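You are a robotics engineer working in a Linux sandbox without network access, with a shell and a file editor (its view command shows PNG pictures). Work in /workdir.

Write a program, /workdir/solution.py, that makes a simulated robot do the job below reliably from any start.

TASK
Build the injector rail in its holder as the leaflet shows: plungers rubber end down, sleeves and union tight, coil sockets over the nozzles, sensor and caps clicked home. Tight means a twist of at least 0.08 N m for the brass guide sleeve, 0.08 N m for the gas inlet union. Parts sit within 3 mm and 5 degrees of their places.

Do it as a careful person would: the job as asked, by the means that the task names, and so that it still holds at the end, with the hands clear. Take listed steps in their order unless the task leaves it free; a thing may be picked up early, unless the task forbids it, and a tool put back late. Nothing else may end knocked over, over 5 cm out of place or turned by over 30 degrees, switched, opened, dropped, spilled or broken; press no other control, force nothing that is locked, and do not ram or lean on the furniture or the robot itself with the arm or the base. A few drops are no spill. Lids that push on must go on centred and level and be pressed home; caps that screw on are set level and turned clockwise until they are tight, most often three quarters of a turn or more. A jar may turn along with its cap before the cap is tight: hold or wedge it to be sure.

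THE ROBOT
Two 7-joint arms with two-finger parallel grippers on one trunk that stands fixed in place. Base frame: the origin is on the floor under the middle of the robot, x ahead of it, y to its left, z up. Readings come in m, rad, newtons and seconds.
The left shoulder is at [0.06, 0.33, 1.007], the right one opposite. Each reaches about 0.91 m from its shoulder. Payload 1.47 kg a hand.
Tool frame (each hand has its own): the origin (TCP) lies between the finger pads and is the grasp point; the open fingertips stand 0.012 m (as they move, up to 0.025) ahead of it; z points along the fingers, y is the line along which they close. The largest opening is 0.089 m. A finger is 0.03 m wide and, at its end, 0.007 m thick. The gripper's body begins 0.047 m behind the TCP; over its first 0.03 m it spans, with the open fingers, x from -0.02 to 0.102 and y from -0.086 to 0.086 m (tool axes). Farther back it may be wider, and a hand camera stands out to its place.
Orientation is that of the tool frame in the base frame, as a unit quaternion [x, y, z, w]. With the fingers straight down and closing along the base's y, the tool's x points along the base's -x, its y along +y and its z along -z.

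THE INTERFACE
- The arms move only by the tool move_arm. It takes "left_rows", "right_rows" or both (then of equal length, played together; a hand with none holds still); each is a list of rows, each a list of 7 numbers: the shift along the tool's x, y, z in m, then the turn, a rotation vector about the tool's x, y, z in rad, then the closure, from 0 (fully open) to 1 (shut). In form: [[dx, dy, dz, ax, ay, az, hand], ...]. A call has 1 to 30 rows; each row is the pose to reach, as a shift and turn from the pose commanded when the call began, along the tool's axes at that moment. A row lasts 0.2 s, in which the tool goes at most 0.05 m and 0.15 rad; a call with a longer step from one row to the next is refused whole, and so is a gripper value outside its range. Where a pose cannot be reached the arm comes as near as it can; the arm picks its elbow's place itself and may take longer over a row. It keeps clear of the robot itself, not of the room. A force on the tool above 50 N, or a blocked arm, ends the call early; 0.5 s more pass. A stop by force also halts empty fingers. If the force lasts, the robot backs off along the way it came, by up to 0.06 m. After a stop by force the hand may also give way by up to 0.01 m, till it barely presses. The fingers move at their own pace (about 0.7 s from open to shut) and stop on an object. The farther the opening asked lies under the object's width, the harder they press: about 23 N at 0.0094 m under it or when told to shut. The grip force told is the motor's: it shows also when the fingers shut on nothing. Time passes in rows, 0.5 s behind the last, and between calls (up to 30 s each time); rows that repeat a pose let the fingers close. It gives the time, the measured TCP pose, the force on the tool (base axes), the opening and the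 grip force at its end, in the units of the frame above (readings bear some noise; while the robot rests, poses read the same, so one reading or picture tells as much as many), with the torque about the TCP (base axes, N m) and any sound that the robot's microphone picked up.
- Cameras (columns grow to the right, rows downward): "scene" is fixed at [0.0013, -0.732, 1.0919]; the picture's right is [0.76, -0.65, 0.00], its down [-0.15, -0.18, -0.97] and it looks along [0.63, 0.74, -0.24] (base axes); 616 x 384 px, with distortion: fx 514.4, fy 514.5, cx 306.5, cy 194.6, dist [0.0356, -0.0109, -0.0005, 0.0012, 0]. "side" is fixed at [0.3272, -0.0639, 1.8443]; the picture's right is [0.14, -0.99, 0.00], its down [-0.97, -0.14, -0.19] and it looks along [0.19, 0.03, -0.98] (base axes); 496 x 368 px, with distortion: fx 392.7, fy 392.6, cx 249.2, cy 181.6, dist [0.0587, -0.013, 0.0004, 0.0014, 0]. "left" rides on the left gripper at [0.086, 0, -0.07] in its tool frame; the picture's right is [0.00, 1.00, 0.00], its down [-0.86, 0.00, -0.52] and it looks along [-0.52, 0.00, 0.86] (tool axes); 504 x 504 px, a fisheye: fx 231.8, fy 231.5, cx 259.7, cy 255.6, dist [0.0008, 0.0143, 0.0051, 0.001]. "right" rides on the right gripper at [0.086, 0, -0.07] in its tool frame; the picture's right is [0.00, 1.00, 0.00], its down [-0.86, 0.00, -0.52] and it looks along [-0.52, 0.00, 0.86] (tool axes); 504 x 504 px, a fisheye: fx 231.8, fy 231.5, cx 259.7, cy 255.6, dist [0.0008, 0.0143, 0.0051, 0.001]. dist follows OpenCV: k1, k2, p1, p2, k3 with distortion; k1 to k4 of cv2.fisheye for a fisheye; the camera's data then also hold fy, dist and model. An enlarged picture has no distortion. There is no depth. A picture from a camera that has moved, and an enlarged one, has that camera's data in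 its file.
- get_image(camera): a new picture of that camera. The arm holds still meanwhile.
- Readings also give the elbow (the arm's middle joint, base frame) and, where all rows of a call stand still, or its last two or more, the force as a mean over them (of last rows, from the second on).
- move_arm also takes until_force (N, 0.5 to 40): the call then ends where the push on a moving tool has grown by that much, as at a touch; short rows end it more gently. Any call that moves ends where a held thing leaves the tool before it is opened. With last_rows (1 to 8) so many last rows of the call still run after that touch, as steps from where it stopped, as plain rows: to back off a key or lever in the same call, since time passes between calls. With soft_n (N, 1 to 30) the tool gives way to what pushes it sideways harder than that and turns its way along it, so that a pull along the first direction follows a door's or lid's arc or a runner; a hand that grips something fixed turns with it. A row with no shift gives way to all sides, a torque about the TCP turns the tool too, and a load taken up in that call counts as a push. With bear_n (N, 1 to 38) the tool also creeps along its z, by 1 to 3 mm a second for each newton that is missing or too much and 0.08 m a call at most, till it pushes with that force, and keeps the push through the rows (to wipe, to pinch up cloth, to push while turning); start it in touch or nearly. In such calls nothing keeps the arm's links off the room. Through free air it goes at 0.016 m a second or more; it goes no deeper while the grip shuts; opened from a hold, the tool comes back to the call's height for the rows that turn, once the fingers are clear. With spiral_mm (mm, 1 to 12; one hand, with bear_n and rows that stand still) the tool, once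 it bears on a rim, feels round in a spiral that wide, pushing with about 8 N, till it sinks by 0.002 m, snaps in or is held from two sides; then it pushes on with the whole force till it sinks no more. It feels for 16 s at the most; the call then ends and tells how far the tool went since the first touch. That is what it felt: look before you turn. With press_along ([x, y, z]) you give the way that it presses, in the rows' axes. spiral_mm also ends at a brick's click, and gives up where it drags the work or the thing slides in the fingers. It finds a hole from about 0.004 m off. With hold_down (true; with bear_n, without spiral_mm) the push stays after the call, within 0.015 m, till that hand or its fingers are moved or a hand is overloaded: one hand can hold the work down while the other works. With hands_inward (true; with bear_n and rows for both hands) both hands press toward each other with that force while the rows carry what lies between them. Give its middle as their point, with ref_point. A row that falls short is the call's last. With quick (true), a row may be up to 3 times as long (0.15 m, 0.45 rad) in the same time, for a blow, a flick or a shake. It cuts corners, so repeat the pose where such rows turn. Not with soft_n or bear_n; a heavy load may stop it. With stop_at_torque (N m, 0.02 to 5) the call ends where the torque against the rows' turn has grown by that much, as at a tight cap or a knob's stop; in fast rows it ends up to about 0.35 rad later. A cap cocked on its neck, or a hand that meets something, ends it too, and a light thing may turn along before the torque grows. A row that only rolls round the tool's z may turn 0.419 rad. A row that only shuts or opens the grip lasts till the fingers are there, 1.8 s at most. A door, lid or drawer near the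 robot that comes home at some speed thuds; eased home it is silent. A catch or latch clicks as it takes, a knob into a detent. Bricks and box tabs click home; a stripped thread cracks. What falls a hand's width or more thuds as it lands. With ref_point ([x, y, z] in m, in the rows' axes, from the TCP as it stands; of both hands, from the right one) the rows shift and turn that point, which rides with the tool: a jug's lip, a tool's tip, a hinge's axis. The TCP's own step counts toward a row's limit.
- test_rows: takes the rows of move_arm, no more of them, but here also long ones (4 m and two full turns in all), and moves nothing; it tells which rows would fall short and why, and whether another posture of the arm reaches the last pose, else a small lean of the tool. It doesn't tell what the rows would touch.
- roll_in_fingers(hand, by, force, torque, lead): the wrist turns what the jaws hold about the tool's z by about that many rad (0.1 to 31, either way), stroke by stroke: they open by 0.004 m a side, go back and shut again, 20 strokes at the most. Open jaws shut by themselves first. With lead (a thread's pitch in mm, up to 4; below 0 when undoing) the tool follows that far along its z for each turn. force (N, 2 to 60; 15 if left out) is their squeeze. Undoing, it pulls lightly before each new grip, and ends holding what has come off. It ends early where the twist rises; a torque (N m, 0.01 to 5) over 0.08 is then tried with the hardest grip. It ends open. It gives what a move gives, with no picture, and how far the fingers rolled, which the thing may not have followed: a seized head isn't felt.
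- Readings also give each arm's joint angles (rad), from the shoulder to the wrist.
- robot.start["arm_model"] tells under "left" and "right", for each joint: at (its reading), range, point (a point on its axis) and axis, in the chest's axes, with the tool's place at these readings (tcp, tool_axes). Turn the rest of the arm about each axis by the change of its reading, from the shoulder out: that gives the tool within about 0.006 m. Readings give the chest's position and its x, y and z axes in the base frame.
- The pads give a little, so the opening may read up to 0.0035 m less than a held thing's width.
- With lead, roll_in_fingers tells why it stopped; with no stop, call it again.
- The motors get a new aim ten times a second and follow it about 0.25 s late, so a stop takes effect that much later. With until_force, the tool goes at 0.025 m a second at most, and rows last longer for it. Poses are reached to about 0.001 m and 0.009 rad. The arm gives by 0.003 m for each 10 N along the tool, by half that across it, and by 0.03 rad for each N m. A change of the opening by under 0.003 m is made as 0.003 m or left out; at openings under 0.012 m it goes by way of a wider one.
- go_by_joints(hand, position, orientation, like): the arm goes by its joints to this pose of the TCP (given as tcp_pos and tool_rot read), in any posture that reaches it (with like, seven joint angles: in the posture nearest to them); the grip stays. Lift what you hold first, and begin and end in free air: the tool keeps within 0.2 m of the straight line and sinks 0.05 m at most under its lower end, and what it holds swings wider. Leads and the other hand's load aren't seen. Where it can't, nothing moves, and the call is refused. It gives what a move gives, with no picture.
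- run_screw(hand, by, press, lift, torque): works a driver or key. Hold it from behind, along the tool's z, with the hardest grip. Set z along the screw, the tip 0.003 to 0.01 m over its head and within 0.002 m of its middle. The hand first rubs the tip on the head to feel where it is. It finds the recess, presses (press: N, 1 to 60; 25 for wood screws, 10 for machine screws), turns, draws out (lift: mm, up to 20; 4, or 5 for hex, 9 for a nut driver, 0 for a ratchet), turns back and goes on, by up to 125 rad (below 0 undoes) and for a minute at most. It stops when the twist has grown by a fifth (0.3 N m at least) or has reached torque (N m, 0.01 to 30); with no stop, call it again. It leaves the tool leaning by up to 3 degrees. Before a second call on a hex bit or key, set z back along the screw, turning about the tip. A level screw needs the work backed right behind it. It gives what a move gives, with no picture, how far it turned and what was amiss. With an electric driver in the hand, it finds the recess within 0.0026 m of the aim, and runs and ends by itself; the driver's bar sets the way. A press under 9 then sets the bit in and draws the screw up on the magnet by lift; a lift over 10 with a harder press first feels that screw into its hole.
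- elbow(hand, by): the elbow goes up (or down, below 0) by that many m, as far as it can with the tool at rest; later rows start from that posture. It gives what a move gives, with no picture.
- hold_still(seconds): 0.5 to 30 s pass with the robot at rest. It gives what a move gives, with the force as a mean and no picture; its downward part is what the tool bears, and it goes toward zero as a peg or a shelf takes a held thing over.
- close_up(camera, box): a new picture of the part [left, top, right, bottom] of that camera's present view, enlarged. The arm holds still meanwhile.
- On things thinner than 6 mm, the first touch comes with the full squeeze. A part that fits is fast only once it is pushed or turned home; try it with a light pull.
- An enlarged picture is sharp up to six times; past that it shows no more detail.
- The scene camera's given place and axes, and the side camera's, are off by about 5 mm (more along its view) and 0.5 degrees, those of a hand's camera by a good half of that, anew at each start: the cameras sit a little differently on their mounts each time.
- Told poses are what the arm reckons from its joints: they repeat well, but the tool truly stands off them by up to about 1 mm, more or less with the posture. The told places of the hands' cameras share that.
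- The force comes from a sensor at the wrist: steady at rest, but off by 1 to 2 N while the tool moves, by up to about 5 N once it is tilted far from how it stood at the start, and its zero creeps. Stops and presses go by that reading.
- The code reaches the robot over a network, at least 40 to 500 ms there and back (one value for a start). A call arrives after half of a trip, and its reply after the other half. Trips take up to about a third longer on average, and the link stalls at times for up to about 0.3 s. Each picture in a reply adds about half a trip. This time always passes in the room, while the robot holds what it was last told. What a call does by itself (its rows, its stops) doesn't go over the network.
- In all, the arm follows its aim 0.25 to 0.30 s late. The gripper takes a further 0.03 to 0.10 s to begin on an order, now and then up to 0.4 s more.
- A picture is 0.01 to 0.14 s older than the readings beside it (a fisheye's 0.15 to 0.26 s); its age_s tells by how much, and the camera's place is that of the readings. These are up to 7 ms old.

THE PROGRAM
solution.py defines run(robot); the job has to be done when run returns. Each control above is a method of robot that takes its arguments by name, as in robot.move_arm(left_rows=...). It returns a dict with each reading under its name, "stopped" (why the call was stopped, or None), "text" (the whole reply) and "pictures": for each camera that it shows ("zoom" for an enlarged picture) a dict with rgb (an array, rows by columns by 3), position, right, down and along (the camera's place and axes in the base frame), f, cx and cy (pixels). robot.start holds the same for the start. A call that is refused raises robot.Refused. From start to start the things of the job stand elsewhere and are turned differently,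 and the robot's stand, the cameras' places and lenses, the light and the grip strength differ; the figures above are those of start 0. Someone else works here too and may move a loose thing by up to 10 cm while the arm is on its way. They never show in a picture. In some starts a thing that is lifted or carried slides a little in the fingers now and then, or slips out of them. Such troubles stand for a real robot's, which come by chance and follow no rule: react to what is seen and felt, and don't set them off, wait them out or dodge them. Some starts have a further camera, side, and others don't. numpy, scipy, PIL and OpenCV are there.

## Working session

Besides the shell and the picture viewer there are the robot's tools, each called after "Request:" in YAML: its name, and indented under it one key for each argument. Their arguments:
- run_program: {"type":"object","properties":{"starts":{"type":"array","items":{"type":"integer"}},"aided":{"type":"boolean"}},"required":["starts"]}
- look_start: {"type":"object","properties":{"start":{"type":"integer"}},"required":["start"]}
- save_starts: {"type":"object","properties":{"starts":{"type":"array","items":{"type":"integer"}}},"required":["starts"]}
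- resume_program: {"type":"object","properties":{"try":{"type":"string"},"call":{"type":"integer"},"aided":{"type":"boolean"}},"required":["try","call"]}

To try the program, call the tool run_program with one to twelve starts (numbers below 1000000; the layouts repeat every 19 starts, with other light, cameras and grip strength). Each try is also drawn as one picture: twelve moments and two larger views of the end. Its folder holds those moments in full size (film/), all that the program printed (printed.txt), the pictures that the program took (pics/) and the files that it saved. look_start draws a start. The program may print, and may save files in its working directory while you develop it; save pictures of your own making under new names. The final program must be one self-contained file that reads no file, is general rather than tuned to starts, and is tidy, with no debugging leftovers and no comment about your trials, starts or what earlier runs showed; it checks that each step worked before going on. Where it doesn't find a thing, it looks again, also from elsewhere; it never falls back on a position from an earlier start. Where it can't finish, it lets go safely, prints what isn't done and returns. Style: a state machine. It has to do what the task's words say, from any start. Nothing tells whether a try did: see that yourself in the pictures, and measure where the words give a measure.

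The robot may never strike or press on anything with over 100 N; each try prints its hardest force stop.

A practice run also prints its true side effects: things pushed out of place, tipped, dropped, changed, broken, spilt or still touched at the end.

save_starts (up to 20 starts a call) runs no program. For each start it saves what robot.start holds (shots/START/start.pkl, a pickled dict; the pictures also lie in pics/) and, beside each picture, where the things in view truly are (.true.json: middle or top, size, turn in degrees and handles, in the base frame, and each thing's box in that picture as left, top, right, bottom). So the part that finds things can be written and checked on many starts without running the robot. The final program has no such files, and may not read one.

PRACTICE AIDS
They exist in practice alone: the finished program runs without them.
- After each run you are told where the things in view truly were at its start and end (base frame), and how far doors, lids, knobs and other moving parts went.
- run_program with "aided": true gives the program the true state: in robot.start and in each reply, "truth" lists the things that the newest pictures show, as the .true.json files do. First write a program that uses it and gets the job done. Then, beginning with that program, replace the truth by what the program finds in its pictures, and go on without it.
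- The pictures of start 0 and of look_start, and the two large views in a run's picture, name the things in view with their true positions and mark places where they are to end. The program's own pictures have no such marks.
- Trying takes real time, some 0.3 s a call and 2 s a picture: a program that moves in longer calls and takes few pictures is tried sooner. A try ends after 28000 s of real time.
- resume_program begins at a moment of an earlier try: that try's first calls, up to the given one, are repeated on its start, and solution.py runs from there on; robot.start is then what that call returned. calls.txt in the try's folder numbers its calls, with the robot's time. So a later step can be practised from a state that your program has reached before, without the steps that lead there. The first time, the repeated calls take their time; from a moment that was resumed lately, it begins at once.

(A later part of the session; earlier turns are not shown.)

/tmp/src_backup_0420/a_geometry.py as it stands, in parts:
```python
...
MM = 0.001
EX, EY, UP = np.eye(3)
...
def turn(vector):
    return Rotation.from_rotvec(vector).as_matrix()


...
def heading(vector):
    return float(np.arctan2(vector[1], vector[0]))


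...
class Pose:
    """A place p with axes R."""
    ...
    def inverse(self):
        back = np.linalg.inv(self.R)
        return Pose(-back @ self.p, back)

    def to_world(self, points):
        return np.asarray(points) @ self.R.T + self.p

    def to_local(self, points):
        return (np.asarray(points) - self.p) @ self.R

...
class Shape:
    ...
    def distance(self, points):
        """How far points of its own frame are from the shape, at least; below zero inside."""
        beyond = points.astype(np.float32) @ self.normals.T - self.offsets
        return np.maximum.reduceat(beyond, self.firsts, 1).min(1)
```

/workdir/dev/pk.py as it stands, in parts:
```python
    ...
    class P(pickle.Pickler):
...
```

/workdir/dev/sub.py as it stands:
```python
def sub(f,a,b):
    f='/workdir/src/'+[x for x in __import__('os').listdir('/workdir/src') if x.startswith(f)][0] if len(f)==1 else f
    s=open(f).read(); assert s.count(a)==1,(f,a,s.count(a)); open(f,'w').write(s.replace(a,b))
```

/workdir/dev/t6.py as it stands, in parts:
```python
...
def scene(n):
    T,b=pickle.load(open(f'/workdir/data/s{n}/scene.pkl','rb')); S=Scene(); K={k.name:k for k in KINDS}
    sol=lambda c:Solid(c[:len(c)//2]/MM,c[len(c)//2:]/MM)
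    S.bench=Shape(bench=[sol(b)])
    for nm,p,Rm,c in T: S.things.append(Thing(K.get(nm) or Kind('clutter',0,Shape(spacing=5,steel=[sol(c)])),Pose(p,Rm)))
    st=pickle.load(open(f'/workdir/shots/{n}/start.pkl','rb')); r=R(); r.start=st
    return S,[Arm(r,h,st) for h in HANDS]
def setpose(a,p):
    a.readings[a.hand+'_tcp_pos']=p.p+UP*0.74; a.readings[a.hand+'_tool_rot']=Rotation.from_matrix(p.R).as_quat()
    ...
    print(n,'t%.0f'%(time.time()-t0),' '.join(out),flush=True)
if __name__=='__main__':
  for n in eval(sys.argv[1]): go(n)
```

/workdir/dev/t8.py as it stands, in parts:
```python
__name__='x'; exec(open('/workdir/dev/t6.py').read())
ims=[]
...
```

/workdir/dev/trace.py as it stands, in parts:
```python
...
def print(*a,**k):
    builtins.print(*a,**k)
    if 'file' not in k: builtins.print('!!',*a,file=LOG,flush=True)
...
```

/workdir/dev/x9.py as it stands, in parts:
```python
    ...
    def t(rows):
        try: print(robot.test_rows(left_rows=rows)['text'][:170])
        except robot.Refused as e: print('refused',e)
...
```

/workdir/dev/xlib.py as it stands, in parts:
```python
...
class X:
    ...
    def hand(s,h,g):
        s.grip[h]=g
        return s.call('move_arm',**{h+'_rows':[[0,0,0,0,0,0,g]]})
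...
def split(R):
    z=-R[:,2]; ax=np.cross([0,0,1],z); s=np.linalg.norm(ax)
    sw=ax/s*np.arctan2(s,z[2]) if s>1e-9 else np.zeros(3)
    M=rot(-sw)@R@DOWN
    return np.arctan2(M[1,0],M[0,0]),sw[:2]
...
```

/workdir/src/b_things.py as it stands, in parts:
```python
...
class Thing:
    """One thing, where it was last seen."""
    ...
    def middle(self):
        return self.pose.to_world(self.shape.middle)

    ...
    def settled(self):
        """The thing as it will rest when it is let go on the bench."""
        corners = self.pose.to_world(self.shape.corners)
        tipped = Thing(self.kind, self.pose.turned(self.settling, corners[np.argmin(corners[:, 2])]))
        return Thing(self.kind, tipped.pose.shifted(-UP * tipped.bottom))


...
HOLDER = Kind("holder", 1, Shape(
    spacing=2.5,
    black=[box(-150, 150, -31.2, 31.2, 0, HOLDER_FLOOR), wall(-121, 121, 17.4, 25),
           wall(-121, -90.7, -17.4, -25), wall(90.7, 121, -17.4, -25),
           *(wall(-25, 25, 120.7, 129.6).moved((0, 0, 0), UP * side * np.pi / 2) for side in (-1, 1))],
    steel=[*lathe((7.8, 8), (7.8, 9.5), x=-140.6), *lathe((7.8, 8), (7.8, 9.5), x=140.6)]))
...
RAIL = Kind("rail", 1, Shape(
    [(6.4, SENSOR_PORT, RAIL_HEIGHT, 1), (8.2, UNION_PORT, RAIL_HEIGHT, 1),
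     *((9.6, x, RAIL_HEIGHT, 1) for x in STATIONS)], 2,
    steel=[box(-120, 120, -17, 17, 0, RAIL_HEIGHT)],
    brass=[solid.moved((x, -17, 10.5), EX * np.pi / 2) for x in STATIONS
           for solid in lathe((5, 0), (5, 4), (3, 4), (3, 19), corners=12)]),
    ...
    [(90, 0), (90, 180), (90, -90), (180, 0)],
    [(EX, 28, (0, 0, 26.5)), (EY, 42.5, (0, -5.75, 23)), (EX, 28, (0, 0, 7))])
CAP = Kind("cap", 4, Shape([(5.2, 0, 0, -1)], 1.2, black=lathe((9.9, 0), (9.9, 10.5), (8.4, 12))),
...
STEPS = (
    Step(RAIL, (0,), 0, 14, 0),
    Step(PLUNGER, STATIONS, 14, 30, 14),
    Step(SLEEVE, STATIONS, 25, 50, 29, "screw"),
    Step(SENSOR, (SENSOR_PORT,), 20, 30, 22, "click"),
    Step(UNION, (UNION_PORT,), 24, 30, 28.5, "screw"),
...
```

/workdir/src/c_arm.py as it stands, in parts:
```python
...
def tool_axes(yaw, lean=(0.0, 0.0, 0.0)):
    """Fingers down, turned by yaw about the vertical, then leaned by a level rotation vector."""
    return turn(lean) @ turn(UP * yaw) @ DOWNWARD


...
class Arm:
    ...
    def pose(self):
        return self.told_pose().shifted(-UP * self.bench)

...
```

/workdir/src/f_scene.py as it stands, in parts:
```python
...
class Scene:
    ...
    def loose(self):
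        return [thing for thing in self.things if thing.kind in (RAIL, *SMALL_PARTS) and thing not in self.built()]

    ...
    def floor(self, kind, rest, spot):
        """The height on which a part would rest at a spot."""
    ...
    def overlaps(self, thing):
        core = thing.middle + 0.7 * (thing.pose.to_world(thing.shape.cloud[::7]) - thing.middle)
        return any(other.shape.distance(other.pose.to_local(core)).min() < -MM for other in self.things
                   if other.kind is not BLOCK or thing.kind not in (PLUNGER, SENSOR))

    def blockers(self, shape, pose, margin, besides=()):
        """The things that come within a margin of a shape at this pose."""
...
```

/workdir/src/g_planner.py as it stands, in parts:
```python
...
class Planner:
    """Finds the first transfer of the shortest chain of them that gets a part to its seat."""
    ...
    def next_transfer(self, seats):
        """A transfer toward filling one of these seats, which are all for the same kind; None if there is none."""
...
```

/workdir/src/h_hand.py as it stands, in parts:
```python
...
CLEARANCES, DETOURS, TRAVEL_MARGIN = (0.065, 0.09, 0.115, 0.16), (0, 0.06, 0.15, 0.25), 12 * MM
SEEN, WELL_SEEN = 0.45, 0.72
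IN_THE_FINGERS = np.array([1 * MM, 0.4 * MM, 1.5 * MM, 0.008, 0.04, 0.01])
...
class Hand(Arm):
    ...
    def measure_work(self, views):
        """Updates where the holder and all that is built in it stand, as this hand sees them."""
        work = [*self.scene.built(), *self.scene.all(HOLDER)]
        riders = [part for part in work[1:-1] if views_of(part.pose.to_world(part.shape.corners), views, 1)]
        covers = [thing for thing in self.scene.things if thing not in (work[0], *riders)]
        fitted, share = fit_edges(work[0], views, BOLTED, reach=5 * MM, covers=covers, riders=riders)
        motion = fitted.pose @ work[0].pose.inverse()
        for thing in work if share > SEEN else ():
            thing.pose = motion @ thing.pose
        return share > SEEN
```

```bash
cd /workdir && cat dev/tr.sh dev/pic.py dev/replay.py; ls runs | tail -15; dev/tr.sh 028_start5 370 460 200
```

```text
#!/bin/bash
# tr.sh run from to : trace between two call numbers
awk -v a=$2 -v b=$3 '/^[A-Z_]+ call/{c=$3} c>=a && c<=b' /workdir/runs/$1*/trace.txt | sed -E 's/ +/ /g; s/\[ /[/g; s/ real [0-9]+//' | cut -c1-${4:-230}
# pic.py cols size run:call[:raw] ...  -> montage; raw picture of that call, or the overlay jpgs with 'o'
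import sys,glob,os,cv2,numpy as np
sys.path.insert(0,'/workdir/dev'); from mont import mont
ims=[]
for a in sys.argv[3:]:
    run,calls,*o=a.split(':'); d=glob.glob('/workdir/runs/'+run)[0]
    cs=[int(l.split()[0]) for l in open(d+'/calls.txt') if l.strip().endswith('close_up')]
    pics=sorted(glob.glob(d+'/pics/*_zoom.png'),key=lambda f:int(os.path.basename(f).split('_')[0])); P=dict(zip(cs[::-1],pics[::-1]))
    for c in calls.split(','):
        for f in (sorted(glob.glob(d+'/%04d_*.jpg'%int(c))) if o else [P[int(c)]]):
            im=cv2.imread(f)[...,::-1]
            if not o: im=(255*(im/255.)**0.7).astype(np.uint8)
            im=np.ascontiguousarray(im); cv2.putText(im,run[4:]+' '+c,(5,20),0,0.6,(255,255,0),2); ims.append(im)
mont(ims,int(sys.argv[1]),size=int(sys.argv[2]))
# offline replay of a run: R=Replay('runs/021_start0',334); job=R.job
import re,ast
class Replay:
    class Refused(Exception): pass
    def __init__(s,run,n):
        s.run=run=glob.glob('/workdir/runs/%s*'%run)[0]; s.n=n; s.replies={}
        for l in open(run+'/calls.log'):
            k=int(l.split()[0]); t=l.split(' | ',1)[1]; d={'text':t.replace(' ; ','\n'),'stopped':None,'pictures':{}}
            for part in t.split(' ; '):
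                if ': ' in part:
                    a,b=part.strip().split(': ',1)
                    if a.startswith('stopped'): d['stopped']=b
                    elif a=='heard': d[a]=b
                    else:
                        try: d[a]=ast.literal_eval(b)
                        except Exception: pass
            s.replies[k]=d
        calls=[int(l.split()[0]) for l in open(run+'/calls.txt') if l.strip().endswith('close_up')]
        pics=sorted(glob.glob(run+'/pics/*_zoom.json'),key=lambda f:int(os.path.basename(f).split('_')[0]))
        s.pics=dict(zip(calls[::-1],pics[::-1]))
        s.job=undump(run+'/ck%d.pkl'%n,s)
    def __getattr__(s,name):
        def f(**k):
            s.n+=1
            if name=='close_up':
                p=json.load(open(s.pics[s.n])); p['rgb']=cv2.imread(s.pics[s.n][:-4]+'png')[...,::-1].copy(); return {'pictures':{'zoom':p}}
            return s.replies[s.n]
        return f
024_start6
024_start7
024_start8
025_start0
026_start10
027_start10
028_start13
028_start14
028_start15
028_start16
028_start17
028_start5
028_start8
028_start9
029_start0
VERIFY call 372 t 896
 work share 0.83 [-0.16 0.16 -1.16] [-0. -0.01 0.02]
 measure sleeve share 0.87 n 1 first 0.87 d [-0.15 -0.25 1.47] [-0.03 0.39 -0.12]
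PLAN call 373 t 896
APPROACH call 373 t 896 sensor [0.77 0.47 0.01] tilt 90 left jaws 2 lean -35 open 34.0 -> [0.48 0.14 0. ]
 measure sensor share 0.83 n 1 first 0.83 d [-0.99 0.94 0.65] [0.5 -0.01 0.72]
 measure block share 0.79 n 1 first 0.79 d [-0.03 0.02 0.02] [-0.21 0. -0.3 ]
PLAN call 376 t 900
APPROACH call 376 t 900 sensor [0.77 0.47 0.01] tilt 90 left jaws 0 lean -10 open 34.0 -> [0.48 0.16 0.01]
 measure sensor share 0.84 n 1 first 0.84 d [-0.28 -0.12 -0.12] [0.09 0.02 0.53]
GRASP call 379 t 904
 measure sensor share 0.82 n 1 first 0.82 d [0.04 0.02 -0.33] [0.01 0.01 0.05]
 383 move_arm {} left hand out of reach, approached as far as the arm can: row 4 (row 4: the arm is stretched; short by 0.008 m and 0.035 rad) w32.0 [0.1 0.2 0.2] 
 CHAOS at [0.77 0.47 0.05]
!! grasp: a sensor was dropped on purpose
RECOVER call 383 t 911
 385 move_arm {'until_force': 8} left hand out of reach, approached as far as the arm can: row 7 (row 7: the arm is stretched; short by 0.006 m and 0.0 rad) w32.0 [0.2 0. 0.4] 
SEARCH call 385 t 914
 found []
 found []
 found []
 found []
 found []
 found []
 test_rows 6 left hand would fall short: row 5, 6 (row 5: joint 7 at its end (1 is at the shoulder); short by 0.028 m and 1.414 rad; another posture of the arm rea [-0.28 -0.27 -0.04 2.4 -0.01 1.01 1.
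 test_rows 8 left hand would fall short: row 6, 7, 8 (row 6: joint 7 at its end (1 is at the shoulder); short by 0.025 m and 1.309 rad; another posture of the arm [-0.28 -0.27 -0.04 2.4 -0.01 1.01 1.3
 test_rows 8 left hand would fall short: row 6, 7, 8 (row 6: joint 7 at its end (1 is at the shoulder); short by 0.021 m and 1.187 rad; another posture of the arm [-0.28 -0.27 -0.04 2.4 -0.01 1.01 1.3
 test_rows 8 left hand would fall short: row 6, 7, 8 (row 6: joint 7 at its end (1 is at the shoulder); short by 0.017 m and 1.1 rad; another posture of the arm re [-0.28 -0.27 -0.04 2.4 -0.01 1.01 1.
 found []
 found []
 found []
 found []
 found []
 found []
 found []
 found []
 found []
 found []
 found []
 found []
 test_rows 6 right hand would fall short: row 5, 6 (row 5: joint 2, 7 at its end (1 is at the shoulder); short by 0.007 m and 0.82 rad; another posture of the arm [-0.62 -0.59 -0.04 2.31 -0.02 1.43 -2
 test_rows 8 right hand would fall short: row 6, 7, 8 (row 6: joint 2, 7 at its end (1 is at the shoulder); short by 0.006 m and 0.803 rad; another posture of the [-0.62 -0.59 -0.04 2.31 -0.02 1.43 -2
 test_rows 8 right hand would fall short: row 6, 7, 8 (row 6: joint 2, 7 at its end (1 is at the shoulder); short by 0.006 m and 0.803 rad; another posture of the [-0.62 -0.59 -0.04 2.31 -0.02 1.43 -2
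 test_rows 8 right hand would fall short: row 6, 7, 8 (row 6: joint 2, 7 at its end (1 is at the shoulder); short by 0.006 m and 0.803 rad; another posture of the [-0.62 -0.59 -0.04 2.31 -0.02 1.43 -2
 test_rows 6 right hand would fall short: row 5, 6 (row 5: joint 2, 7 at its end (1 is at the shoulder); short by 0.007 m and 0.82 rad; another posture of the arm [-0.62 -0.59 -0.04 2.31 -0.02 1.43 -2
 test_rows 8 right hand would fall short: row 6, 7, 8 (row 6: joint 2, 7 at its end (1 is at the shoulder); short by 0.006 m and 0.803 rad; another posture of the [-0.62 -0.59 -0.04 2.31 -0.02 1.43 -2
 test_rows 8 right hand would fall short: row 6, 7, 8 (row 6: joint 2, 7 at its end (1 is at the shoulder); short by 0.006 m and 0.803 rad; another posture of the [-0.62 -0.59 -0.04 2.31 -0.02 1.43 -2
 test_rows 8 right hand would fall short: row 6, 7, 8 (row 6: joint 2, 7 at its end (1 is at the shoulder); short by 0.006 m and 0.803 rad; another posture of the [-0.62 -0.59 -0.04 2.31 -0.02 1.43 -2
!! search: the right hand finds no free way
```

```bash
cd /workdir && ls runs/028_start5 | grep -E "^0(37|38|39|40|41)" | head -40; grep -n "close_up" runs/028_start5/calls.txt | awk -F'[: ]+' '{print $2,$3}' | awk '$1>=374 && $1<=420' | tr '\n' ';'; ls runs/028_start5 | grep -v jpg | grep -v "^ck"; tail -30 runs/028_start5/printed.txt
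```

```text
0373_verify_sleeve_94.jpg
0376_approach_block_96.jpg
0376_approach_sensor_95.jpg
0379_approach_sensor_97.jpg
0381_grasp_sensor_98.jpg
0394_search_100.jpg
0394_search_101.jpg
0394_search_99.jpg
0404_search_102.jpg
0404_search_103.jpg
0404_search_104.jpg
0414_search_105.jpg
0414_search_106.jpg
0414_search_107.jpg
376 900.4;379 903.9;381 907.0;388 917.0;391 921.2;394 926.1;398 933.4;401 937.9;404 942.0;408 949.4;411 953.5;414 958.0;418 966.1;calls.log
calls.txt
film
film.png
pics
printed.txt
solution.py
trace.txt
search: the right hand finds no free way
search: the right hand finds no free way
search: the right hand finds no free way
search: the right hand finds no free way
search: the right hand finds no free way
search: the right hand finds no free way
search: the right hand finds no free way
search: the right hand finds no free way
search: the right hand finds no free way
search: the right hand finds no free way
search: the right hand finds no free way
search: the right hand finds no free way
search: the right hand finds no free way
search: the right hand finds no free way
search: the right hand finds no free way
search: the right hand finds no free way
search: the right hand finds no free way
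search: the right hand finds no free way
search: the right hand finds no free way
search: the right hand finds no free way
search: the right hand finds no free way
search: the right hand finds no free way
search: the right hand finds no free way
search: the right hand finds no free way
search: the right hand finds no free way
search: the right hand finds no free way
search: the right hand finds no free way
search: the right hand finds no free way
dev stop
real 4118 s, cpu 343 s
```

```bash
cd /workdir && python dev/pic.py 4 400 028_start5:381,388,391,394,398,401,404,408 && echo ok
```

```text
ok
```

View /workdir/pics/t.png

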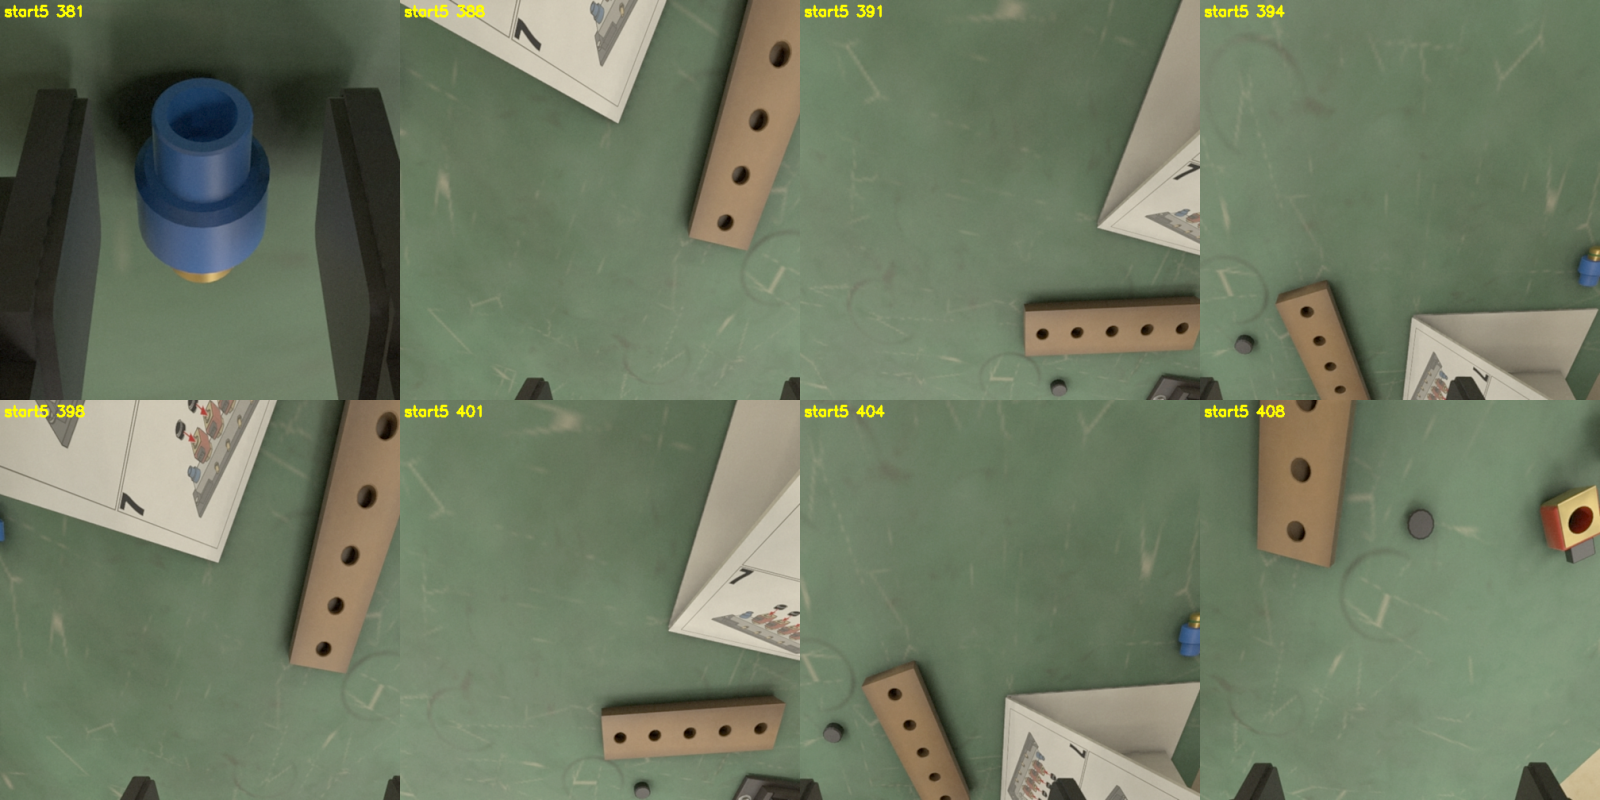

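```bash
cd /workdir && for s in 15 16 17; do echo == $s; grep -nE "^!!|found \[\(|forgot|CHAOS" runs/028_start$s/trace.txt | grep -v "no free way" | sed -E 's/array//g; s/ +/ /g' | cut -c1-150 | head -70; done
```

```text
== 15
8: CHAOS at [ 0.44 -0.02 0.06]
9:!! grasp: a rail was dropped on purpose
12: found [('rail', ([ 0.4 , -0.01, 0.02]), 0)]
18: CHAOS at [0.42 0.02 0.06]
19:!! grasp: a rail was dropped on purpose
22: found [('rail', ([ 0.41, -0.01, 0.02]), 0)]
34: CHAOS at [ 0.3 -0.52 0.29]
35:!! align: a rail was dropped on purpose
344:!! dev stop
345:!! real 421 s, cpu 49 s
== 16
9:!! grasp: a rail slipped out of the fingers
12: found [('rail', ([ 0.53, -0.07, 0.01]), 0)]
20:!! align: the holder cannot be made out
46:!! put_down: a rail slipped out of the fingers
49: found [('rail', ([ 0.52, -0.05, 0.02]), 0)]
58:!! align: a rail slipped out of the fingers
61: found [('rail', ([ 0.58, -0.05, 0.02]), 0)]
80: CHAOS at [ 0.58 -0.08 0.06]
81:!! grasp: a rail was dropped on purpose
84: found [('rail', ([ 0.58, -0.05, 0.01]), 0)]
119: CHAOS at [0.76 0.2 0.07]
120:!! grasp: a plunger was dropped on purpose
124: found [('plunger', ([0.76, 0.21, 0.03]), 0)]
160: CHAOS at [ 0.69 -0.11 0.08]
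161:!! align: a plunger was dropped on purpose
164: found [('plunger', ([ 0.6 , -0.09, 0.01]), 90)]
216: CHAOS at [ 0.47 -0.05 0.06]
217:!! grasp: a plunger was dropped on purpose
220: found [('plunger', ([ 0.48, -0.02, 0.02]), 0)]
285: CHAOS at [ 0.55 -0.12 0.1 ]
286:!! put_down: a sleeve was dropped on purpose
293:!! approach: a sleeve is not where it was
296: found [('sleeve', ([ 0.6 , -0.13, 0.01]), 96)]
303: CHAOS at [ 0.63 -0.12 0.06]
304:!! grasp: a sleeve was dropped on purpose
307: found [('sleeve', ([ 0.59, -0.11, 0.01]), 96)]
378: CHAOS at [ 0.61 -0.32 0.1 ]
379:!! put_down: a sleeve was dropped on purpose
382: found [('sleeve', ([ 0.61, -0.41, 0.01]), 95)]
411: CHAOS at [ 0.45 -0.05 0.07]
412:!! grasp: a sleeve was dropped on purpose
415: found [('sleeve', ([ 0.48, -0.04, 0.02]), 0)]
588: CHAOS at [0.55 0.1 0.06]
589:!! grasp: a coil was dropped on purpose
592: found [('coil', ([0.54, 0.13, 0.02]), 0)]
598: CHAOS at [0.52 0.16 0.06]
599:!! grasp: a coil was dropped on purpose
602: found [('coil', ([0.52, 0.15, 0.01]), 90)]
629: CHAOS at [ 0.76 -0.15 0.06]
630:!! grasp: a coil was dropped on purpose
639: found [('coil', ([ 0.78, -0.1 , 0.02]), 0)]
659:!! grasp: a coil slipped out of the fingers
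662: found [('coil', ([0.51, 0.16, 0.01]), 90)]
694:!! approach: a coil is not where it was
702: found [('coil', ([ 0.79, -0.09, 0.02]), 90)]
705:!! There is no way to bring a coil to its seat.
707:!! Not done: coil B, cap A, cap B, cap C, cap D
708:!! real 1123 s, cpu 119 s
== 17
9: CHAOS at [0.5 0.01 0.08]
10:!! align: a rail was dropped on purpose
13: forgot [('cap', ([ 0.41, -0.04, 0.01]))]
14: found [('rail', ([0.5 , 0.01, 0.02]), 0)]
15: found [('cap', ([ 0.4 , -0.09, 0.01]), 90)]
22: CHAOS at [0.5 0. 0.08]
23:!! align: a rail was dropped on purpose
26: forgot [('cap', ([ 0.4 , -0.09, 0.01]))]
27: found [('rail', ([0.49, 0.01, 0.02]), 0)]
28: found [('cap', ([ 0.41, -0.06, 0.04]), 0)]
93: CHAOS at [0.6 0.02 0.11]
94:!! align: a plunger was dropped on purpose
97: found [('plunger', ([0.65, 0.11, 0.01]), 90)]
103: CHAOS at [0.66 0.32 0.07]
104:!! grasp: a plunger was dropped on purpose
107: found [('plunger', ([0.69, 0.33, 0.03]), 0)]
144: CHAOS at [0.44 0.07 0.08]
145:!! put_down: a plunger was dropped on purpose
148: forgot [('cap', ([ 0.41, -0.06, 0.04]))]
149: found [('plunger', ([0.46, 0.02, 0. ]), 90)]
244: found [('cap', ([ 0.61, -0.14, 0.02]), 90)]
365: CHAOS at [ 0.46 -0. 0.11]
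366:!! put_down: a sleeve was dropped on purpose
369: found [('sleeve', ([ 0.45, -0.04, 0.01]), 95)]
423: CHAOS at [0.49 0.01 0.05]
424:!! grasp: a sleeve was dropped on purpose
427: found [('sleeve', ([ 0.44, -0.02, 0.01]), 96)]
516: CHAOS at [ 0.48 -0.11 0.06]
517:!! grasp: a union was dropped on purpose
520: found [('union', ([ 0.46, -0.08, 0.02]), 0)]
555: CHAOS at [ 0.39 -0.34 0.24]
556:!! align: a coil was dropped on purpose
744:!! dev stop
745:!! real 1527 s, cpu 141 s
```

```bash
cd /workdir && sed -n 1,85p runs/028_start16/trace.txt | sed -E 's/ +/ /g; s/\[ /[/g; s/ real [0-9]+//' | cut -c1-210
```

```text
SURVEY call 0 t 0
SEARCH call 62 t 110
PLAN call 62 t 110
APPROACH call 62 t 110 rail [0.53 -0.07 0.01] tilt 0 right jaws 0 lean 0 open 48.0 -> rail
 measure rail share 0.71 n 1 first 0.71 d [0.65 0.08 -0.9 ] [-0.01 -0.03 0.02]
GRASP call 65 t 140
 measure rail share 0.73 n 1 first 0.73 d [0.01 0.08 -0.18] [-0.03 0.06 0. ]
 69 move_arm {} stopped in row 5 (right hand): the held thing left the tool; the commanded pose is now the measured one w0.0 [-0.4 0.1 0. ] 
!! grasp: a rail slipped out of the fingers
RECOVER call 69 t 147
SEARCH call 71 t 151
 found [('rail', array([0.53, -0.07, 0.01]), 0)]
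PLAN call 83 t 173
APPROACH call 83 t 173 rail [0.53 -0.07 0.01] tilt 0 right jaws 0 lean 0 open 48.0 -> rail
 measure rail share 0.73 n 1 first 0.73 d [0.44 0.01 -0.52] [-0.02 0.05 0.03]
GRASP call 88 t 185
 measure rail share 0.72 n 1 first 0.72 d [-0.22 -0.3 0.19] [-0.03 0.09 -0.04]
ALIGN call 92 t 192
 work share 0.31 [0. 0. 0.] [0. -0. -0.]
!! align: the holder cannot be made out
RECOVER call 97 t 196
PUT_DOWN call 99 t 201
 measure rail load share 0.76 n 1 first 0.76 d [0.21 -0.01 -0.28] [-0.12 -0.05 0.16]
 103 move_arm {'until_force': 4} TOUCH w33.9 [-0.4 0.1 -5. ] 
 measure rail share 0.73 n 1 first 0.73 d [0.14 0.76 -0.8 ] [0. -0.04 -0.09]
PLAN call 106 t 211
APPROACH call 106 t 211 rail [0.52 -0.06 0.02] tilt 0 right jaws 0 lean 0 open 48.0 -> rail
 test_rows 6 right hand would fall short: row 5, 6 (row 5: joint 7 at its end (1 is at the shoulder); short by 0.009 m and 0.367 rad; another posture of the arm re [-1.03 -0.62 0.26 2.31 0.15 1.44 -2.67]
 test_rows 8 right hand would fall short: row 6, 7, 8 (row 6: joint 7 at its end (1 is at the shoulder); short by 0.006 m and 0.209 rad; another posture of the arm [-1.03 -0.62 0.26 2.31 0.15 1.44 -2.67]
 test_rows 8 right hand would fall short: row 6, 7, 8 (row 6: joint 7 at its end (1 is at the shoulder); short by 0.002 m and 0.087 rad; another posture of the arm [-1.03 -0.62 0.26 2.31 0.15 1.44 -2.67]
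 test_rows 8 right hand would fall short: row 6, 7, 8 (row 6: joint 7 at its end (1 is at the shoulder); short by 0.002 m and 0.087 rad; another posture of the arm [-1.03 -0.62 0.26 2.31 0.15 1.44 -2.67]
 test_rows 6 right hand would fall short: row 5, 6 (row 5: joint 7 at its end (1 is at the shoulder); short by 0.009 m and 0.367 rad; another posture of the arm re [-1.03 -0.62 0.26 2.31 0.15 1.44 -2.67]
 test_rows 8 right hand would fall short: row 6, 7, 8 (row 6: joint 7 at its end (1 is at the shoulder); short by 0.006 m and 0.209 rad; another posture of the arm [-1.03 -0.62 0.26 2.31 0.15 1.44 -2.67]
 test_rows 8 right hand would fall short: row 6, 7, 8 (row 6: joint 7 at its end (1 is at the shoulder); short by 0.002 m and 0.087 rad; another posture of the arm [-1.03 -0.62 0.26 2.31 0.15 1.44 -2.67]
 test_rows 8 right hand would fall short: row 6, 7, 8 (row 6: joint 7 at its end (1 is at the shoulder); short by 0.002 m and 0.087 rad; another posture of the arm [-1.03 -0.62 0.26 2.31 0.15 1.44 -2.67]
!! approach: the right hand finds no free way
RECOVER call 116 t 216
SEARCH call 118 t 222
PLAN call 118 t 222
APPROACH call 118 t 222 rail [0.52 -0.06 0.02] tilt 0 right jaws 0 lean 0 open 48.0 -> [0.52 -0.04 0. ]
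 measure rail share 0.73 n 1 first 0.73 d [-0.06 -0.01 -0.01] [0. 0.04 0.03]
GRASP call 121 t 227
 measure rail share 0.75 n 1 first 0.75 d [-0.01 0.07 0.15] [-0.02 0.05 -0.03]
PUT_DOWN call 125 t 234
 127 move_arm {} stopped in row 7 (right hand): the held thing left the tool; the commanded pose is now the measured one w0.0 [-0.2 0. 0.1] 
!! put_down: a rail slipped out of the fingers
RECOVER call 127 t 237
SEARCH call 129 t 240
 found [('rail', array([0.52, -0.05, 0.02]), 0)]
PLAN call 141 t 262
APPROACH call 141 t 262 rail [0.52 -0.05 0.02] tilt 0 right jaws 0 lean 0 open 48.0 -> rail
 measure rail share 0.71 n 1 first 0.71 d [1.08 0.17 -0.4 ] [0.02 0.01 0. ]
GRASP call 148 t 280
 measure rail share 0.74 n 1 first 0.74 d [-0.19 0.17 -0.09] [0.04 0. 0.03]
ALIGN call 152 t 287
 work share 0.51 [-1.67 -0.33 0.67] [-0. -0.01 0.07]
 159 move_arm {} stopped in row 4 (right hand): the held thing left the tool; the commanded pose is now the measured one w0.0 [-0.3 0.1 0.2] 
!! align: a rail slipped out of the fingers
RECOVER call 159 t 293
SEARCH call 161 t 297
 found [('rail', array([0.58, -0.05, 0.02]), 0)]
PLAN call 174 t 324
APPROACH call 174 t 324 rail [0.58 -0.05 0.02] tilt 0 right jaws 0 lean 0 open 48.0 -> rail
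 test_rows 6 right hand would fall short: row 5, 6 (row 5: joint 7 at its end (1 is at the shoulder); short by 0.013 m and 0.454 rad; another posture of the arm re [-0.62 -0.59 -0.04 2.31 -0.02 1.42 -2.49]
 test_rows 8 right hand would fall short: row 6, 7, 8 (row 6: joint 7 at its end (1 is at the shoulder); short by 0.009 m and 0.314 rad; another posture of the arm [-0.62 -0.59 -0.04 2.31 -0.02 1.42 -2.49]
 test_rows 8 right hand would fall short: row 6, 7, 8 (row 6: joint 7 at its end (1 is at the shoulder); short by 0.003 m and 0.122 rad; another posture of the arm [-0.62 -0.59 -0.04 2.31 -0.02 1.42 -2.49]
 test_rows 8 right hand would fall short: row 6, 7, 8 (row 6: joint 7 at its end (1 is at the shoulder); short by 0.002 m and 0.07 rad; another posture of the arm [-0.62 -0.59 -0.04 2.31 -0.02 1.42 -2.49]
 test_rows 6 right hand would fall short: row 5, 6 (row 5: joint 7 at its end (1 is at the shoulder); short by 0.013 m and 0.454 rad; another posture of the arm re [-0.62 -0.59 -0.04 2.31 -0.02 1.42 -2.49]
 test_rows 8 right hand would fall short: row 6, 7, 8 (row 6: joint 7 at its end (1 is at the shoulder); short by 0.009 m and 0.314 rad; another posture of the arm [-0.62 -0.59 -0.04 2.31 -0.02 1.42 -2.49]
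 test_rows 8 right hand would fall short: row 6, 7, 8 (row 6: joint 7 at its end (1 is at the shoulder); short by 0.003 m and 0.122 rad; another posture of the arm [-0.62 -0.59 -0.04 2.31 -0.02 1.42 -2.49]
 test_rows 8 right hand would fall short: row 6, 7, 8 (row 6: joint 7 at its end (1 is at the shoulder); short by 0.002 m and 0.07 rad; another posture of the arm [-0.62 -0.59 -0.04 2.31 -0.02 1.42 -2.49]
!! approach: the right hand finds no free way
RECOVER call 185 t 334
SEARCH call 187 t 341
PLAN call 187 t 341
APPROACH call 187 t 341 rail [0.58 -0.05 0.02] tilt 0 right jaws 0 lean 0 open 48.0 -> [0.52 -0.04 0. ]
 measure rail share 0.73 n 1 first 0.73 d [0.64 -0.22 -0.4 ] [-0.01 -0. -0.03]
GRASP call 190 t 346
 measure rail share 0.75 n 1 first 0.75 d [0.16 0.09 -0.19] [-0.03 0.01 0. ]
 CHAOS at [0.58 -0.08 0.06]
!! grasp: a rail was dropped on purpose
RECOVER call 194 t 353
SEARCH call 196 t 358
 found [('rail', array([0.58, -0.05, 0.01]), 0)]
PLAN call 206 t 375
```

```bash
cd /workdir && grep -H "slipped out" runs/02[0-9]_*/trace.txt | sed 's/runs\///; s/\/trace.txt:!!//; s/ slipped.*//' | awk '{a[$1]=a[$1]" "$2$4} END{for(k in a) print k,a[k]}' | sort; grep -c "^GRASP" runs/02[348]_*/trace.txt | sed 's/runs\///; s/\/trace.txt//' | tr '\n' ' '; grep -E "^(67|68|69|124|125|126|127|151|152|153|158|159) " runs/028_start16/calls.log | sed -E 's/left_[a-z_ ]+: [^;]*;//g; s/chest[^;]*;//g' | cut -c1-560
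```

```text
023_start2  grasp:cap
024_start1  grasp:plunger
024_start11  grasp:rail
024_start12  align:cap
024_start16  put_down:plunger put_down:plunger grasp:sleeve
024_start6  grasp:sleeve grasp:coil
028_start16  grasp:rail put_down:rail align:rail grasp:coil
023_start0:29 023_start1:1 023_start2:33 023_start3:34 024_start1:35 024_start10:28 024_start11:1 024_start12:30 024_start16:36 024_start4:33 024_start5:5 024_start6:30 024_start7:29 024_start8:17 028_start13:38 028_start14:49 028_start15:3 028_start16:47 028_start17:31 028_start5:18 028_start8:42 028_start9:44 68 move_arm {'right_rows': 1} | time: 145.3 ;          right_tcp_pos: [0.5328, -0.0654, 0.7825] ; right_tool_rot: [0.932, 0.362, -0.001, -0.001] ; right_wrist_force: [-0.2, 0.0, 0.2] ; right_mean force: [-0.26, -0.07, 0.34] ; right_wrist_torque: [0.06, -0.11, 0.03] ; right_width: 0.0339 ; right_finger_force: 28.3 ; right_joint angles: [-1.775, -0.799, 2.154, 1.887, 0.84, 0.941, -0.768] ; right_elbow: [0.1489, -0.1131, 1.1899] ; right joints allow a turn about the tool's z of: [4.014, -2.793] ;  chest axes: [[1.0, 0.0, 0.0], [0.0, 1.0, 0.0], [0.0, 0.0, 1.
69 move_arm {'right_rows': 5} | time: 146.8 ;          right_tcp_pos: [0.5323, -0.0652, 0.8172] ; right_tool_rot: [0.932, 0.362, -0.001, -0.001] ; right_wrist_force: [-0.4, 0.1, 0.0] ; right_mean force: [-0.49, 0.04, 0.22] ; right_wrist_torque: [-0.02, -0.08, 0.01] ; right_width: 0.0 ; right_finger_force: 22.5 ; right_joint angles: [-1.731, -0.745, 2.089, 1.883, 0.782, 0.997, -0.738] ; right_elbow: [0.1401, -0.122, 1.205] ; right joints allow a turn about the tool's z of: [4.014, -2.618] ;   stopped in row 5 (right hand): the held thing left the tool; th
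124 move_arm {'right_rows': 1} | time: 232.4 ;          right_tcp_pos: [0.5219, -0.0598, 0.7827] ; right_tool_rot: [0.707, 0.707, 0.003, -0.002] ; right_wrist_force: [-0.7, 0.1, 0.0] ; right_mean force: [-0.48, 0.08, 0.02] ; right_wrist_torque: [-0.02, -0.02, -0.01] ; right_width: 0.0339 ; right_finger_force: 27.8 ; right_joint angles: [-1.761, -0.754, 2.182, 1.927, 0.806, 0.897, -1.569] ; right_elbow: [0.1441, -0.1201, 1.2001] ; right joints allow a turn about the tool's z of: [4.712, -1.92] ;  chest axes: [[1.0, 0.0, 0.0], [0.0, 1.0, 0.0], [0.0, 0.0, 1
125 move_arm {'right_rows': 5} | time: 234.2 ;          right_tcp_pos: [0.5214, -0.0605, 0.8176] ; right_tool_rot: [0.707, 0.707, 0.003, -0.002] ; right_wrist_force: [-0.5, 0.3, -5.5] ; right_mean force: [-0.48, 0.13, -5.28] ; right_wrist_torque: [-0.04, -0.07, 0.01] ; right_width: 0.0339 ; right_finger_force: 28.0 ; right_joint angles: [-1.714, -0.696, 2.114, 1.925, 0.745, 0.955, -1.534] ; right_elbow: [0.1341, -0.1297, 1.2141] ; right joints allow a turn about the tool's z of: [4.712, -1.92] ;  chest axes: [[1.0, 0.0, -0.0001], [0.0, 1.0, 0.0], [0.0001
126 test_rows {'right_rows': 3} | every row is in reach
127 move_arm {'right_rows': 9} | time: 236.6 ;         right_tcp_pos: [0.5202, -0.0394, 0.8442] ; right_tool_rot: [0.864, 0.503, -0.001, 0.001] ; right_wrist_force: [-0.2, 0.0, 0.1] ; right_wrist_torque: [-0.02, -0.03, 0.01] ; right_width: 0.0 ; right_finger_force: 20.7 ; right_joint angles: [-1.63, -0.757, 1.998, 1.848, 0.787, 1.08, -0.997] ; right_elbow: [0.1212, -0.116, 1.2048] ; right joints allow a turn about the tool's z of: [4.189, -2.443] ;   stopped in row 7 (right hand): the held thing left the tool; the commanded pose is now the measured one
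151 move_arm {'right_rows': 1} | time: 285.0 ;          right_tcp_pos: [0.5217, -0.0497, 0.7827] ; right_tool_rot: [-0.585, 0.811, -0.003, 0.0] ; right_wrist_force: [-0.5, 0.1, 0.0] ; right_mean force: [-0.58, 0.2, -0.16] ; right_wrist_torque: [-0.03, -0.1, 0.03] ; right_width: 0.0339 ; right_finger_force: 27.9 ; right_joint angles: [-1.6, -1.004, 1.934, 1.871, 1.072, 1.105, 1.789] ; right_elbow: [0.1171, -0.0739, 1.149] ; right joints allow a turn about the tool's z of: [1.222, -5.411] ;  chest axes: [[1.0, 0.0, 0.0], [0.0, 1.0, 0.0], [0.0, 0.0, 1.0]]
152 move_arm {'right_rows': 5} | time: 286.9 ;          right_tcp_pos: [0.5222, -0.0497, 0.8176] ; right_tool_rot: [-0.585, 0.811, -0.003, 0.0] ; right_wrist_force: [-0.6, 0.0, -5.5] ; right_mean force: [-0.67, 0.32, -5.33] ; right_wrist_torque: [-0.02, -0.1, 0.0] ; right_width: 0.0339 ; right_finger_force: 27.6 ; right_joint angles: [-1.573, -0.962, 1.869, 1.862, 1.016, 1.161, 1.812] ; right_elbow: [0.111, -0.0812, 1.1619] ; right joints allow a turn about the tool's z of: [1.222, -5.411] ;  chest axes: [[1.0, 0.0, -0.0001], [0.0, 1.0, 0.0], [0.0001, 0.
153 test_rows {'right_rows': 3} | every row is in reach
158 test_rows {'right_rows': 3} | every row is in reach
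159 move_arm {'right_rows': 6} | time: 293.0 ;         right_tcp_pos: [0.6851, -0.0509, 0.8337] ; right_tool_rot: [0.707, -0.707, 0.002, -0.004] ; right_wrist_force: [-0.3, 0.1, 0.2] ; right_wrist_torque: [-0.02, -0.06, 0.01] ; right_width: 0.0 ; right_finger_force: 21.1 ; right_joint angles: [-2.217, -1.178, 2.054, 1.033, 0.983, 1.389, 1.613] ; right_elbow: [0.2659, -0.1339, 1.0969] ; right joints allow a turn about the tool's z of: [1.396, -4.887] ;   stopped in row 4 (right hand): the held thing left the tool; the commanded pose is now the measured on
```

```bash
cd /workdir && ls runs/028_start16 | grep -E "^0(097|157)"; python dev/pic.py 3 450 028_start16:97:o 028_start16:155,156,157 && echo ok
```

```text
0097_workfail_7.jpg
0097_workfail_8.jpg
0097_workfail_9.jpg
ok
```

View /workdir/pics/t.png

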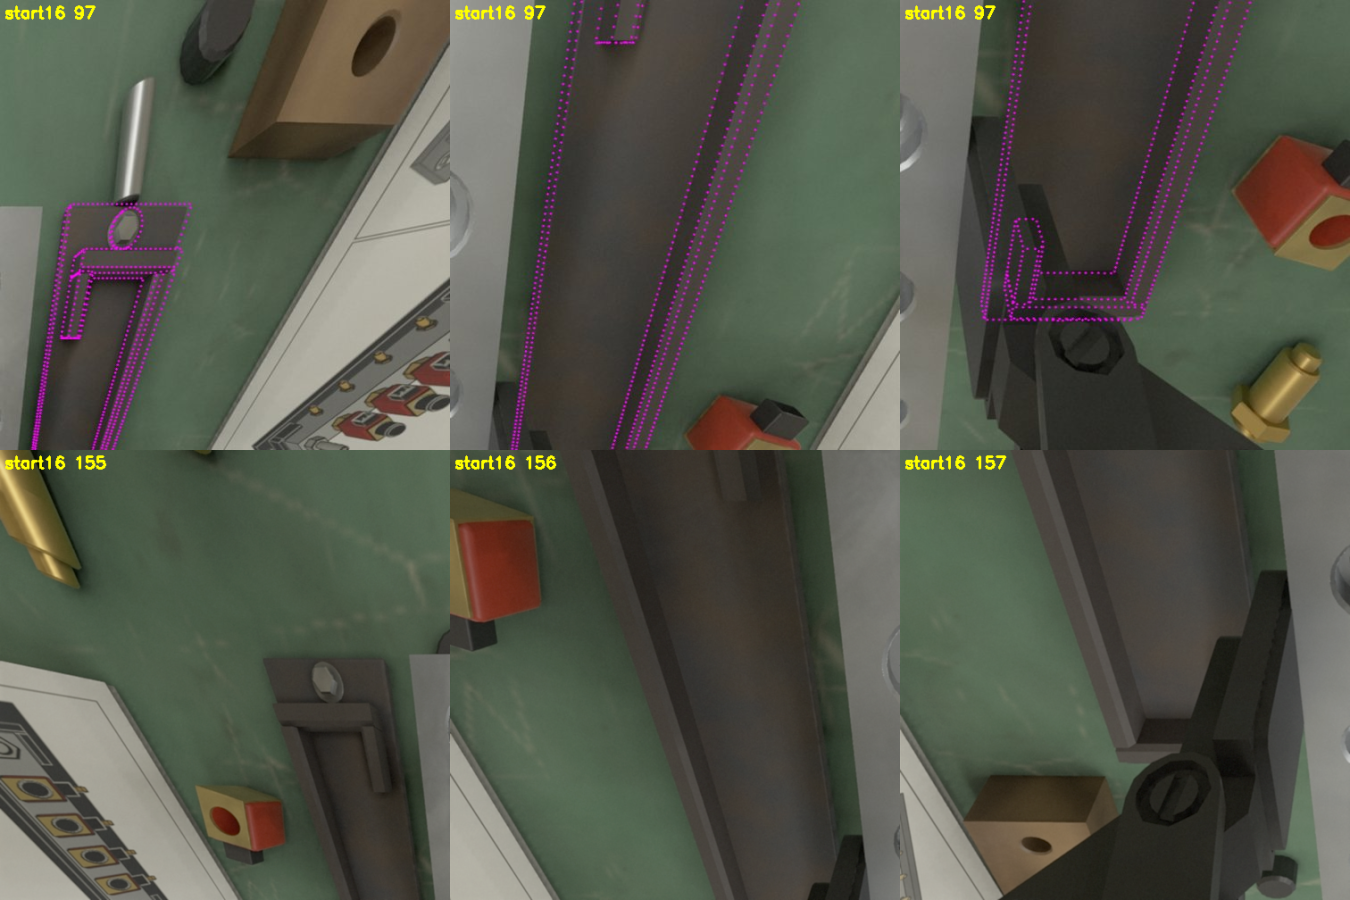

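```bash
cd /workdir && cat dev/sub.py && cp -r src /tmp/src_backup_0600 && python - <<'E'
exec(open('dev/sub.py').read())
sub('h','SEEN, WELL_SEEN = 0.45, 0.72','FAINT, SEEN, WELL_SEEN = 0.2, 0.45, 0.72')
sub('h','''        motion = fitted.pose @ work[0].pose.inverse()
        for thing in work if share > SEEN else ():
            thing.pose = motion @ thing.pose
        return share > SEEN''','''        motion = fitted.pose @ work[0].pose.inverse()
        seen = share > (FAINT if fitted.kind is HOLDER else SEEN)
        for thing in work if seen else ():
            thing.pose = motion @ thing.pose
        return seen''')
sub('b','''[(EX, 28, (0, 0, 26.5)), (EY, 42.5, (0, -5.75, 23)), (EX, 28, (0, 0, 7))])''','''[(EX, 28, (0, 0, 26.5)), (EY, 42.5, (0, -5.75, 23)), (EX, 28, (0, 0, 7)),
     *((UP, 30.5, (x, y, 15.25)) for x, y in ((8, 0), (-8, 0), (0, -9)))])''')
E
cat > dev/t10.py <<'E'
# random displacement planner test
exec(open('/workdir/dev/t6.py').read().split("if __name__")[0])
def trial(seed):
    g=np.random.default_rng(seed); n=seed%19; S,arms=scene(n); P=Planner(S,arms)
    k=g.choice([0,1,1,2,2,3,4,5,5,6,6]); step=STEPS[k]
    for s in S.seats:
        if STEPS.index(next(t for t in STEPS if t.kind is s.kind))<k:
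            p=next(t for t in S.loose() if t.kind is s.kind); p.pose=s.pose; s.part=p
    parts=[t for t in S.loose() if t.kind is step.kind]; part=parts[g.integers(len(parts))]
    seats=[s for s in S.seats if s.kind is step.kind]; seat=seats[g.integers(len(seats))]
    for s,p in zip([s for s in seats if s is not seat],[p for p in parts if p is not part]): p.pose=s.pose; s.part=p
    S.things.remove(part); home=part.middle if g.random()<0.75 else seat.pose.p
    for _ in range(200):
        spot=home*(1,1,0)+np.r_[g.normal(0,0.035,2),0]; rests=step.kind.rests
        rest=rests[g.integers(len(rests))] if step.kind is not RAIL else rests[int(g.random()<0.15)]
        fl=S.floor(step.kind,rest,spot)
        if fl: continue
        part.pose=Pose(spot,turn(UP*g.uniform(0,6.3)))@rest
        if S.bench.distance(part.middle[None])[0]<-0.02 and not any(S.blockers(part.shape,part.pose,0.5*MM)) and not S.overlaps(part): break
    S.things.append(part); p0=part.middle; tilt=round(np.degrees(part.tilt)); t0=time.time(); o=''; ax=part.pose.axis
    for a in arms: setpose(a,Pose((0.3,0.52*a.side,0.32),tool_axes(1.3*a.side)))
    gap=min((t.shape.distance(t.pose.to_local(part.pose.to_world(part.shape.cloud))).min(),t.kind.name) for t in S.things if t is not part)
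    ok=False
    for it in range(7):
        tr=P.next_transfer([seat])
        if not tr: break
        gr=tr.grip; tr.thing.pose=tr.goal if tr.seat else Thing(tr.thing.kind,tr.goal).settled().pose
        o+=' '+('['+tr.thing.kind.name[:3]+']' if tr.thing is not part else '')+gr.hand.hand[0]+'(%d,%d)'%(gr.jaws,round(np.degrees(gr.lean)))
        if tr.seat: ok=True; break
    print('ok  ' if ok else 'FAIL',seed,'L%d'%n,step.kind.name,p0,'tilt',tilt,'hd %d'%np.degrees(heading(ax)),'reach %.2f'%min(np.linalg.norm(p0-a.shoulder) for a in arms),'gap %.0f %s'%(gap[0]/MM,gap[1]),'t%.0f'%(time.time()-t0),o,flush=True)
if __name__=='__main__':
  for s in eval(sys.argv[1]): trial(s)
E
(timeout 560 python dev/t10.py "range(0,600,2)" > /tmp/a.txt 2>&1 & timeout 560 python dev/t10.py "range(1,600,2)" > /tmp/b.txt 2>&1; wait); cat /tmp/a.txt /tmp/b.txt | grep -c ^ok; cat /tmp/a.txt /tmp/b.txt | grep -v ^ok | cut -c1-200
```

```text
def sub(f,a,b):
    f='/workdir/src/'+[x for x in __import__('os').listdir('/workdir/src') if x.startswith(f)][0] if len(f)==1 else f
    s=open(f).read(); assert s.count(a)==1,(f,a,s.count(a)); open(f,'w').write(s.replace(a,b))
178
FAIL 14 L14 plunger [0.52 0.38 0.02] tilt 180 hd -153 reach 0.53 gap 32 block t127 
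FAIL 30 L11 plunger [0.82 0.35 0.02] tilt 180 hd 143 reach 0.80 gap 24 leaflet t48 
FAIL 38 L0 plunger [0.68 0.24 0.02] tilt 180 hd -134 reach 0.68 gap 31 block t116 
FAIL 94 L18 rail [0.64 0.03 0.01] tilt 0 hd 0 reach 0.70 gap -4 holder t24  [coi]l(0,0)
FAIL 116 L2 plunger [0.53 0.07 0.02] tilt 180 hd -144 reach 0.59 gap 17 rail t145 
FAIL 11 L11 plunger [0.68 0.38 0.02] tilt 180 hd 100 reach 0.67 gap 20 block t135  [coi]l(0,0)
FAIL 47 L9 plunger [0.58 0.17 0.02] tilt 180 hd 115 reach 0.60 gap 19 holder t123 
FAIL 141 L8 sleeve [ 0.7  -0.21  0.01] tilt 96 hd -143 reach 0.70 gap 6 holder t4 
FAIL 191 L1 plunger [0.6  0.17 0.02] tilt 180 hd -111 reach 0.62 gap 39 block t122 
```

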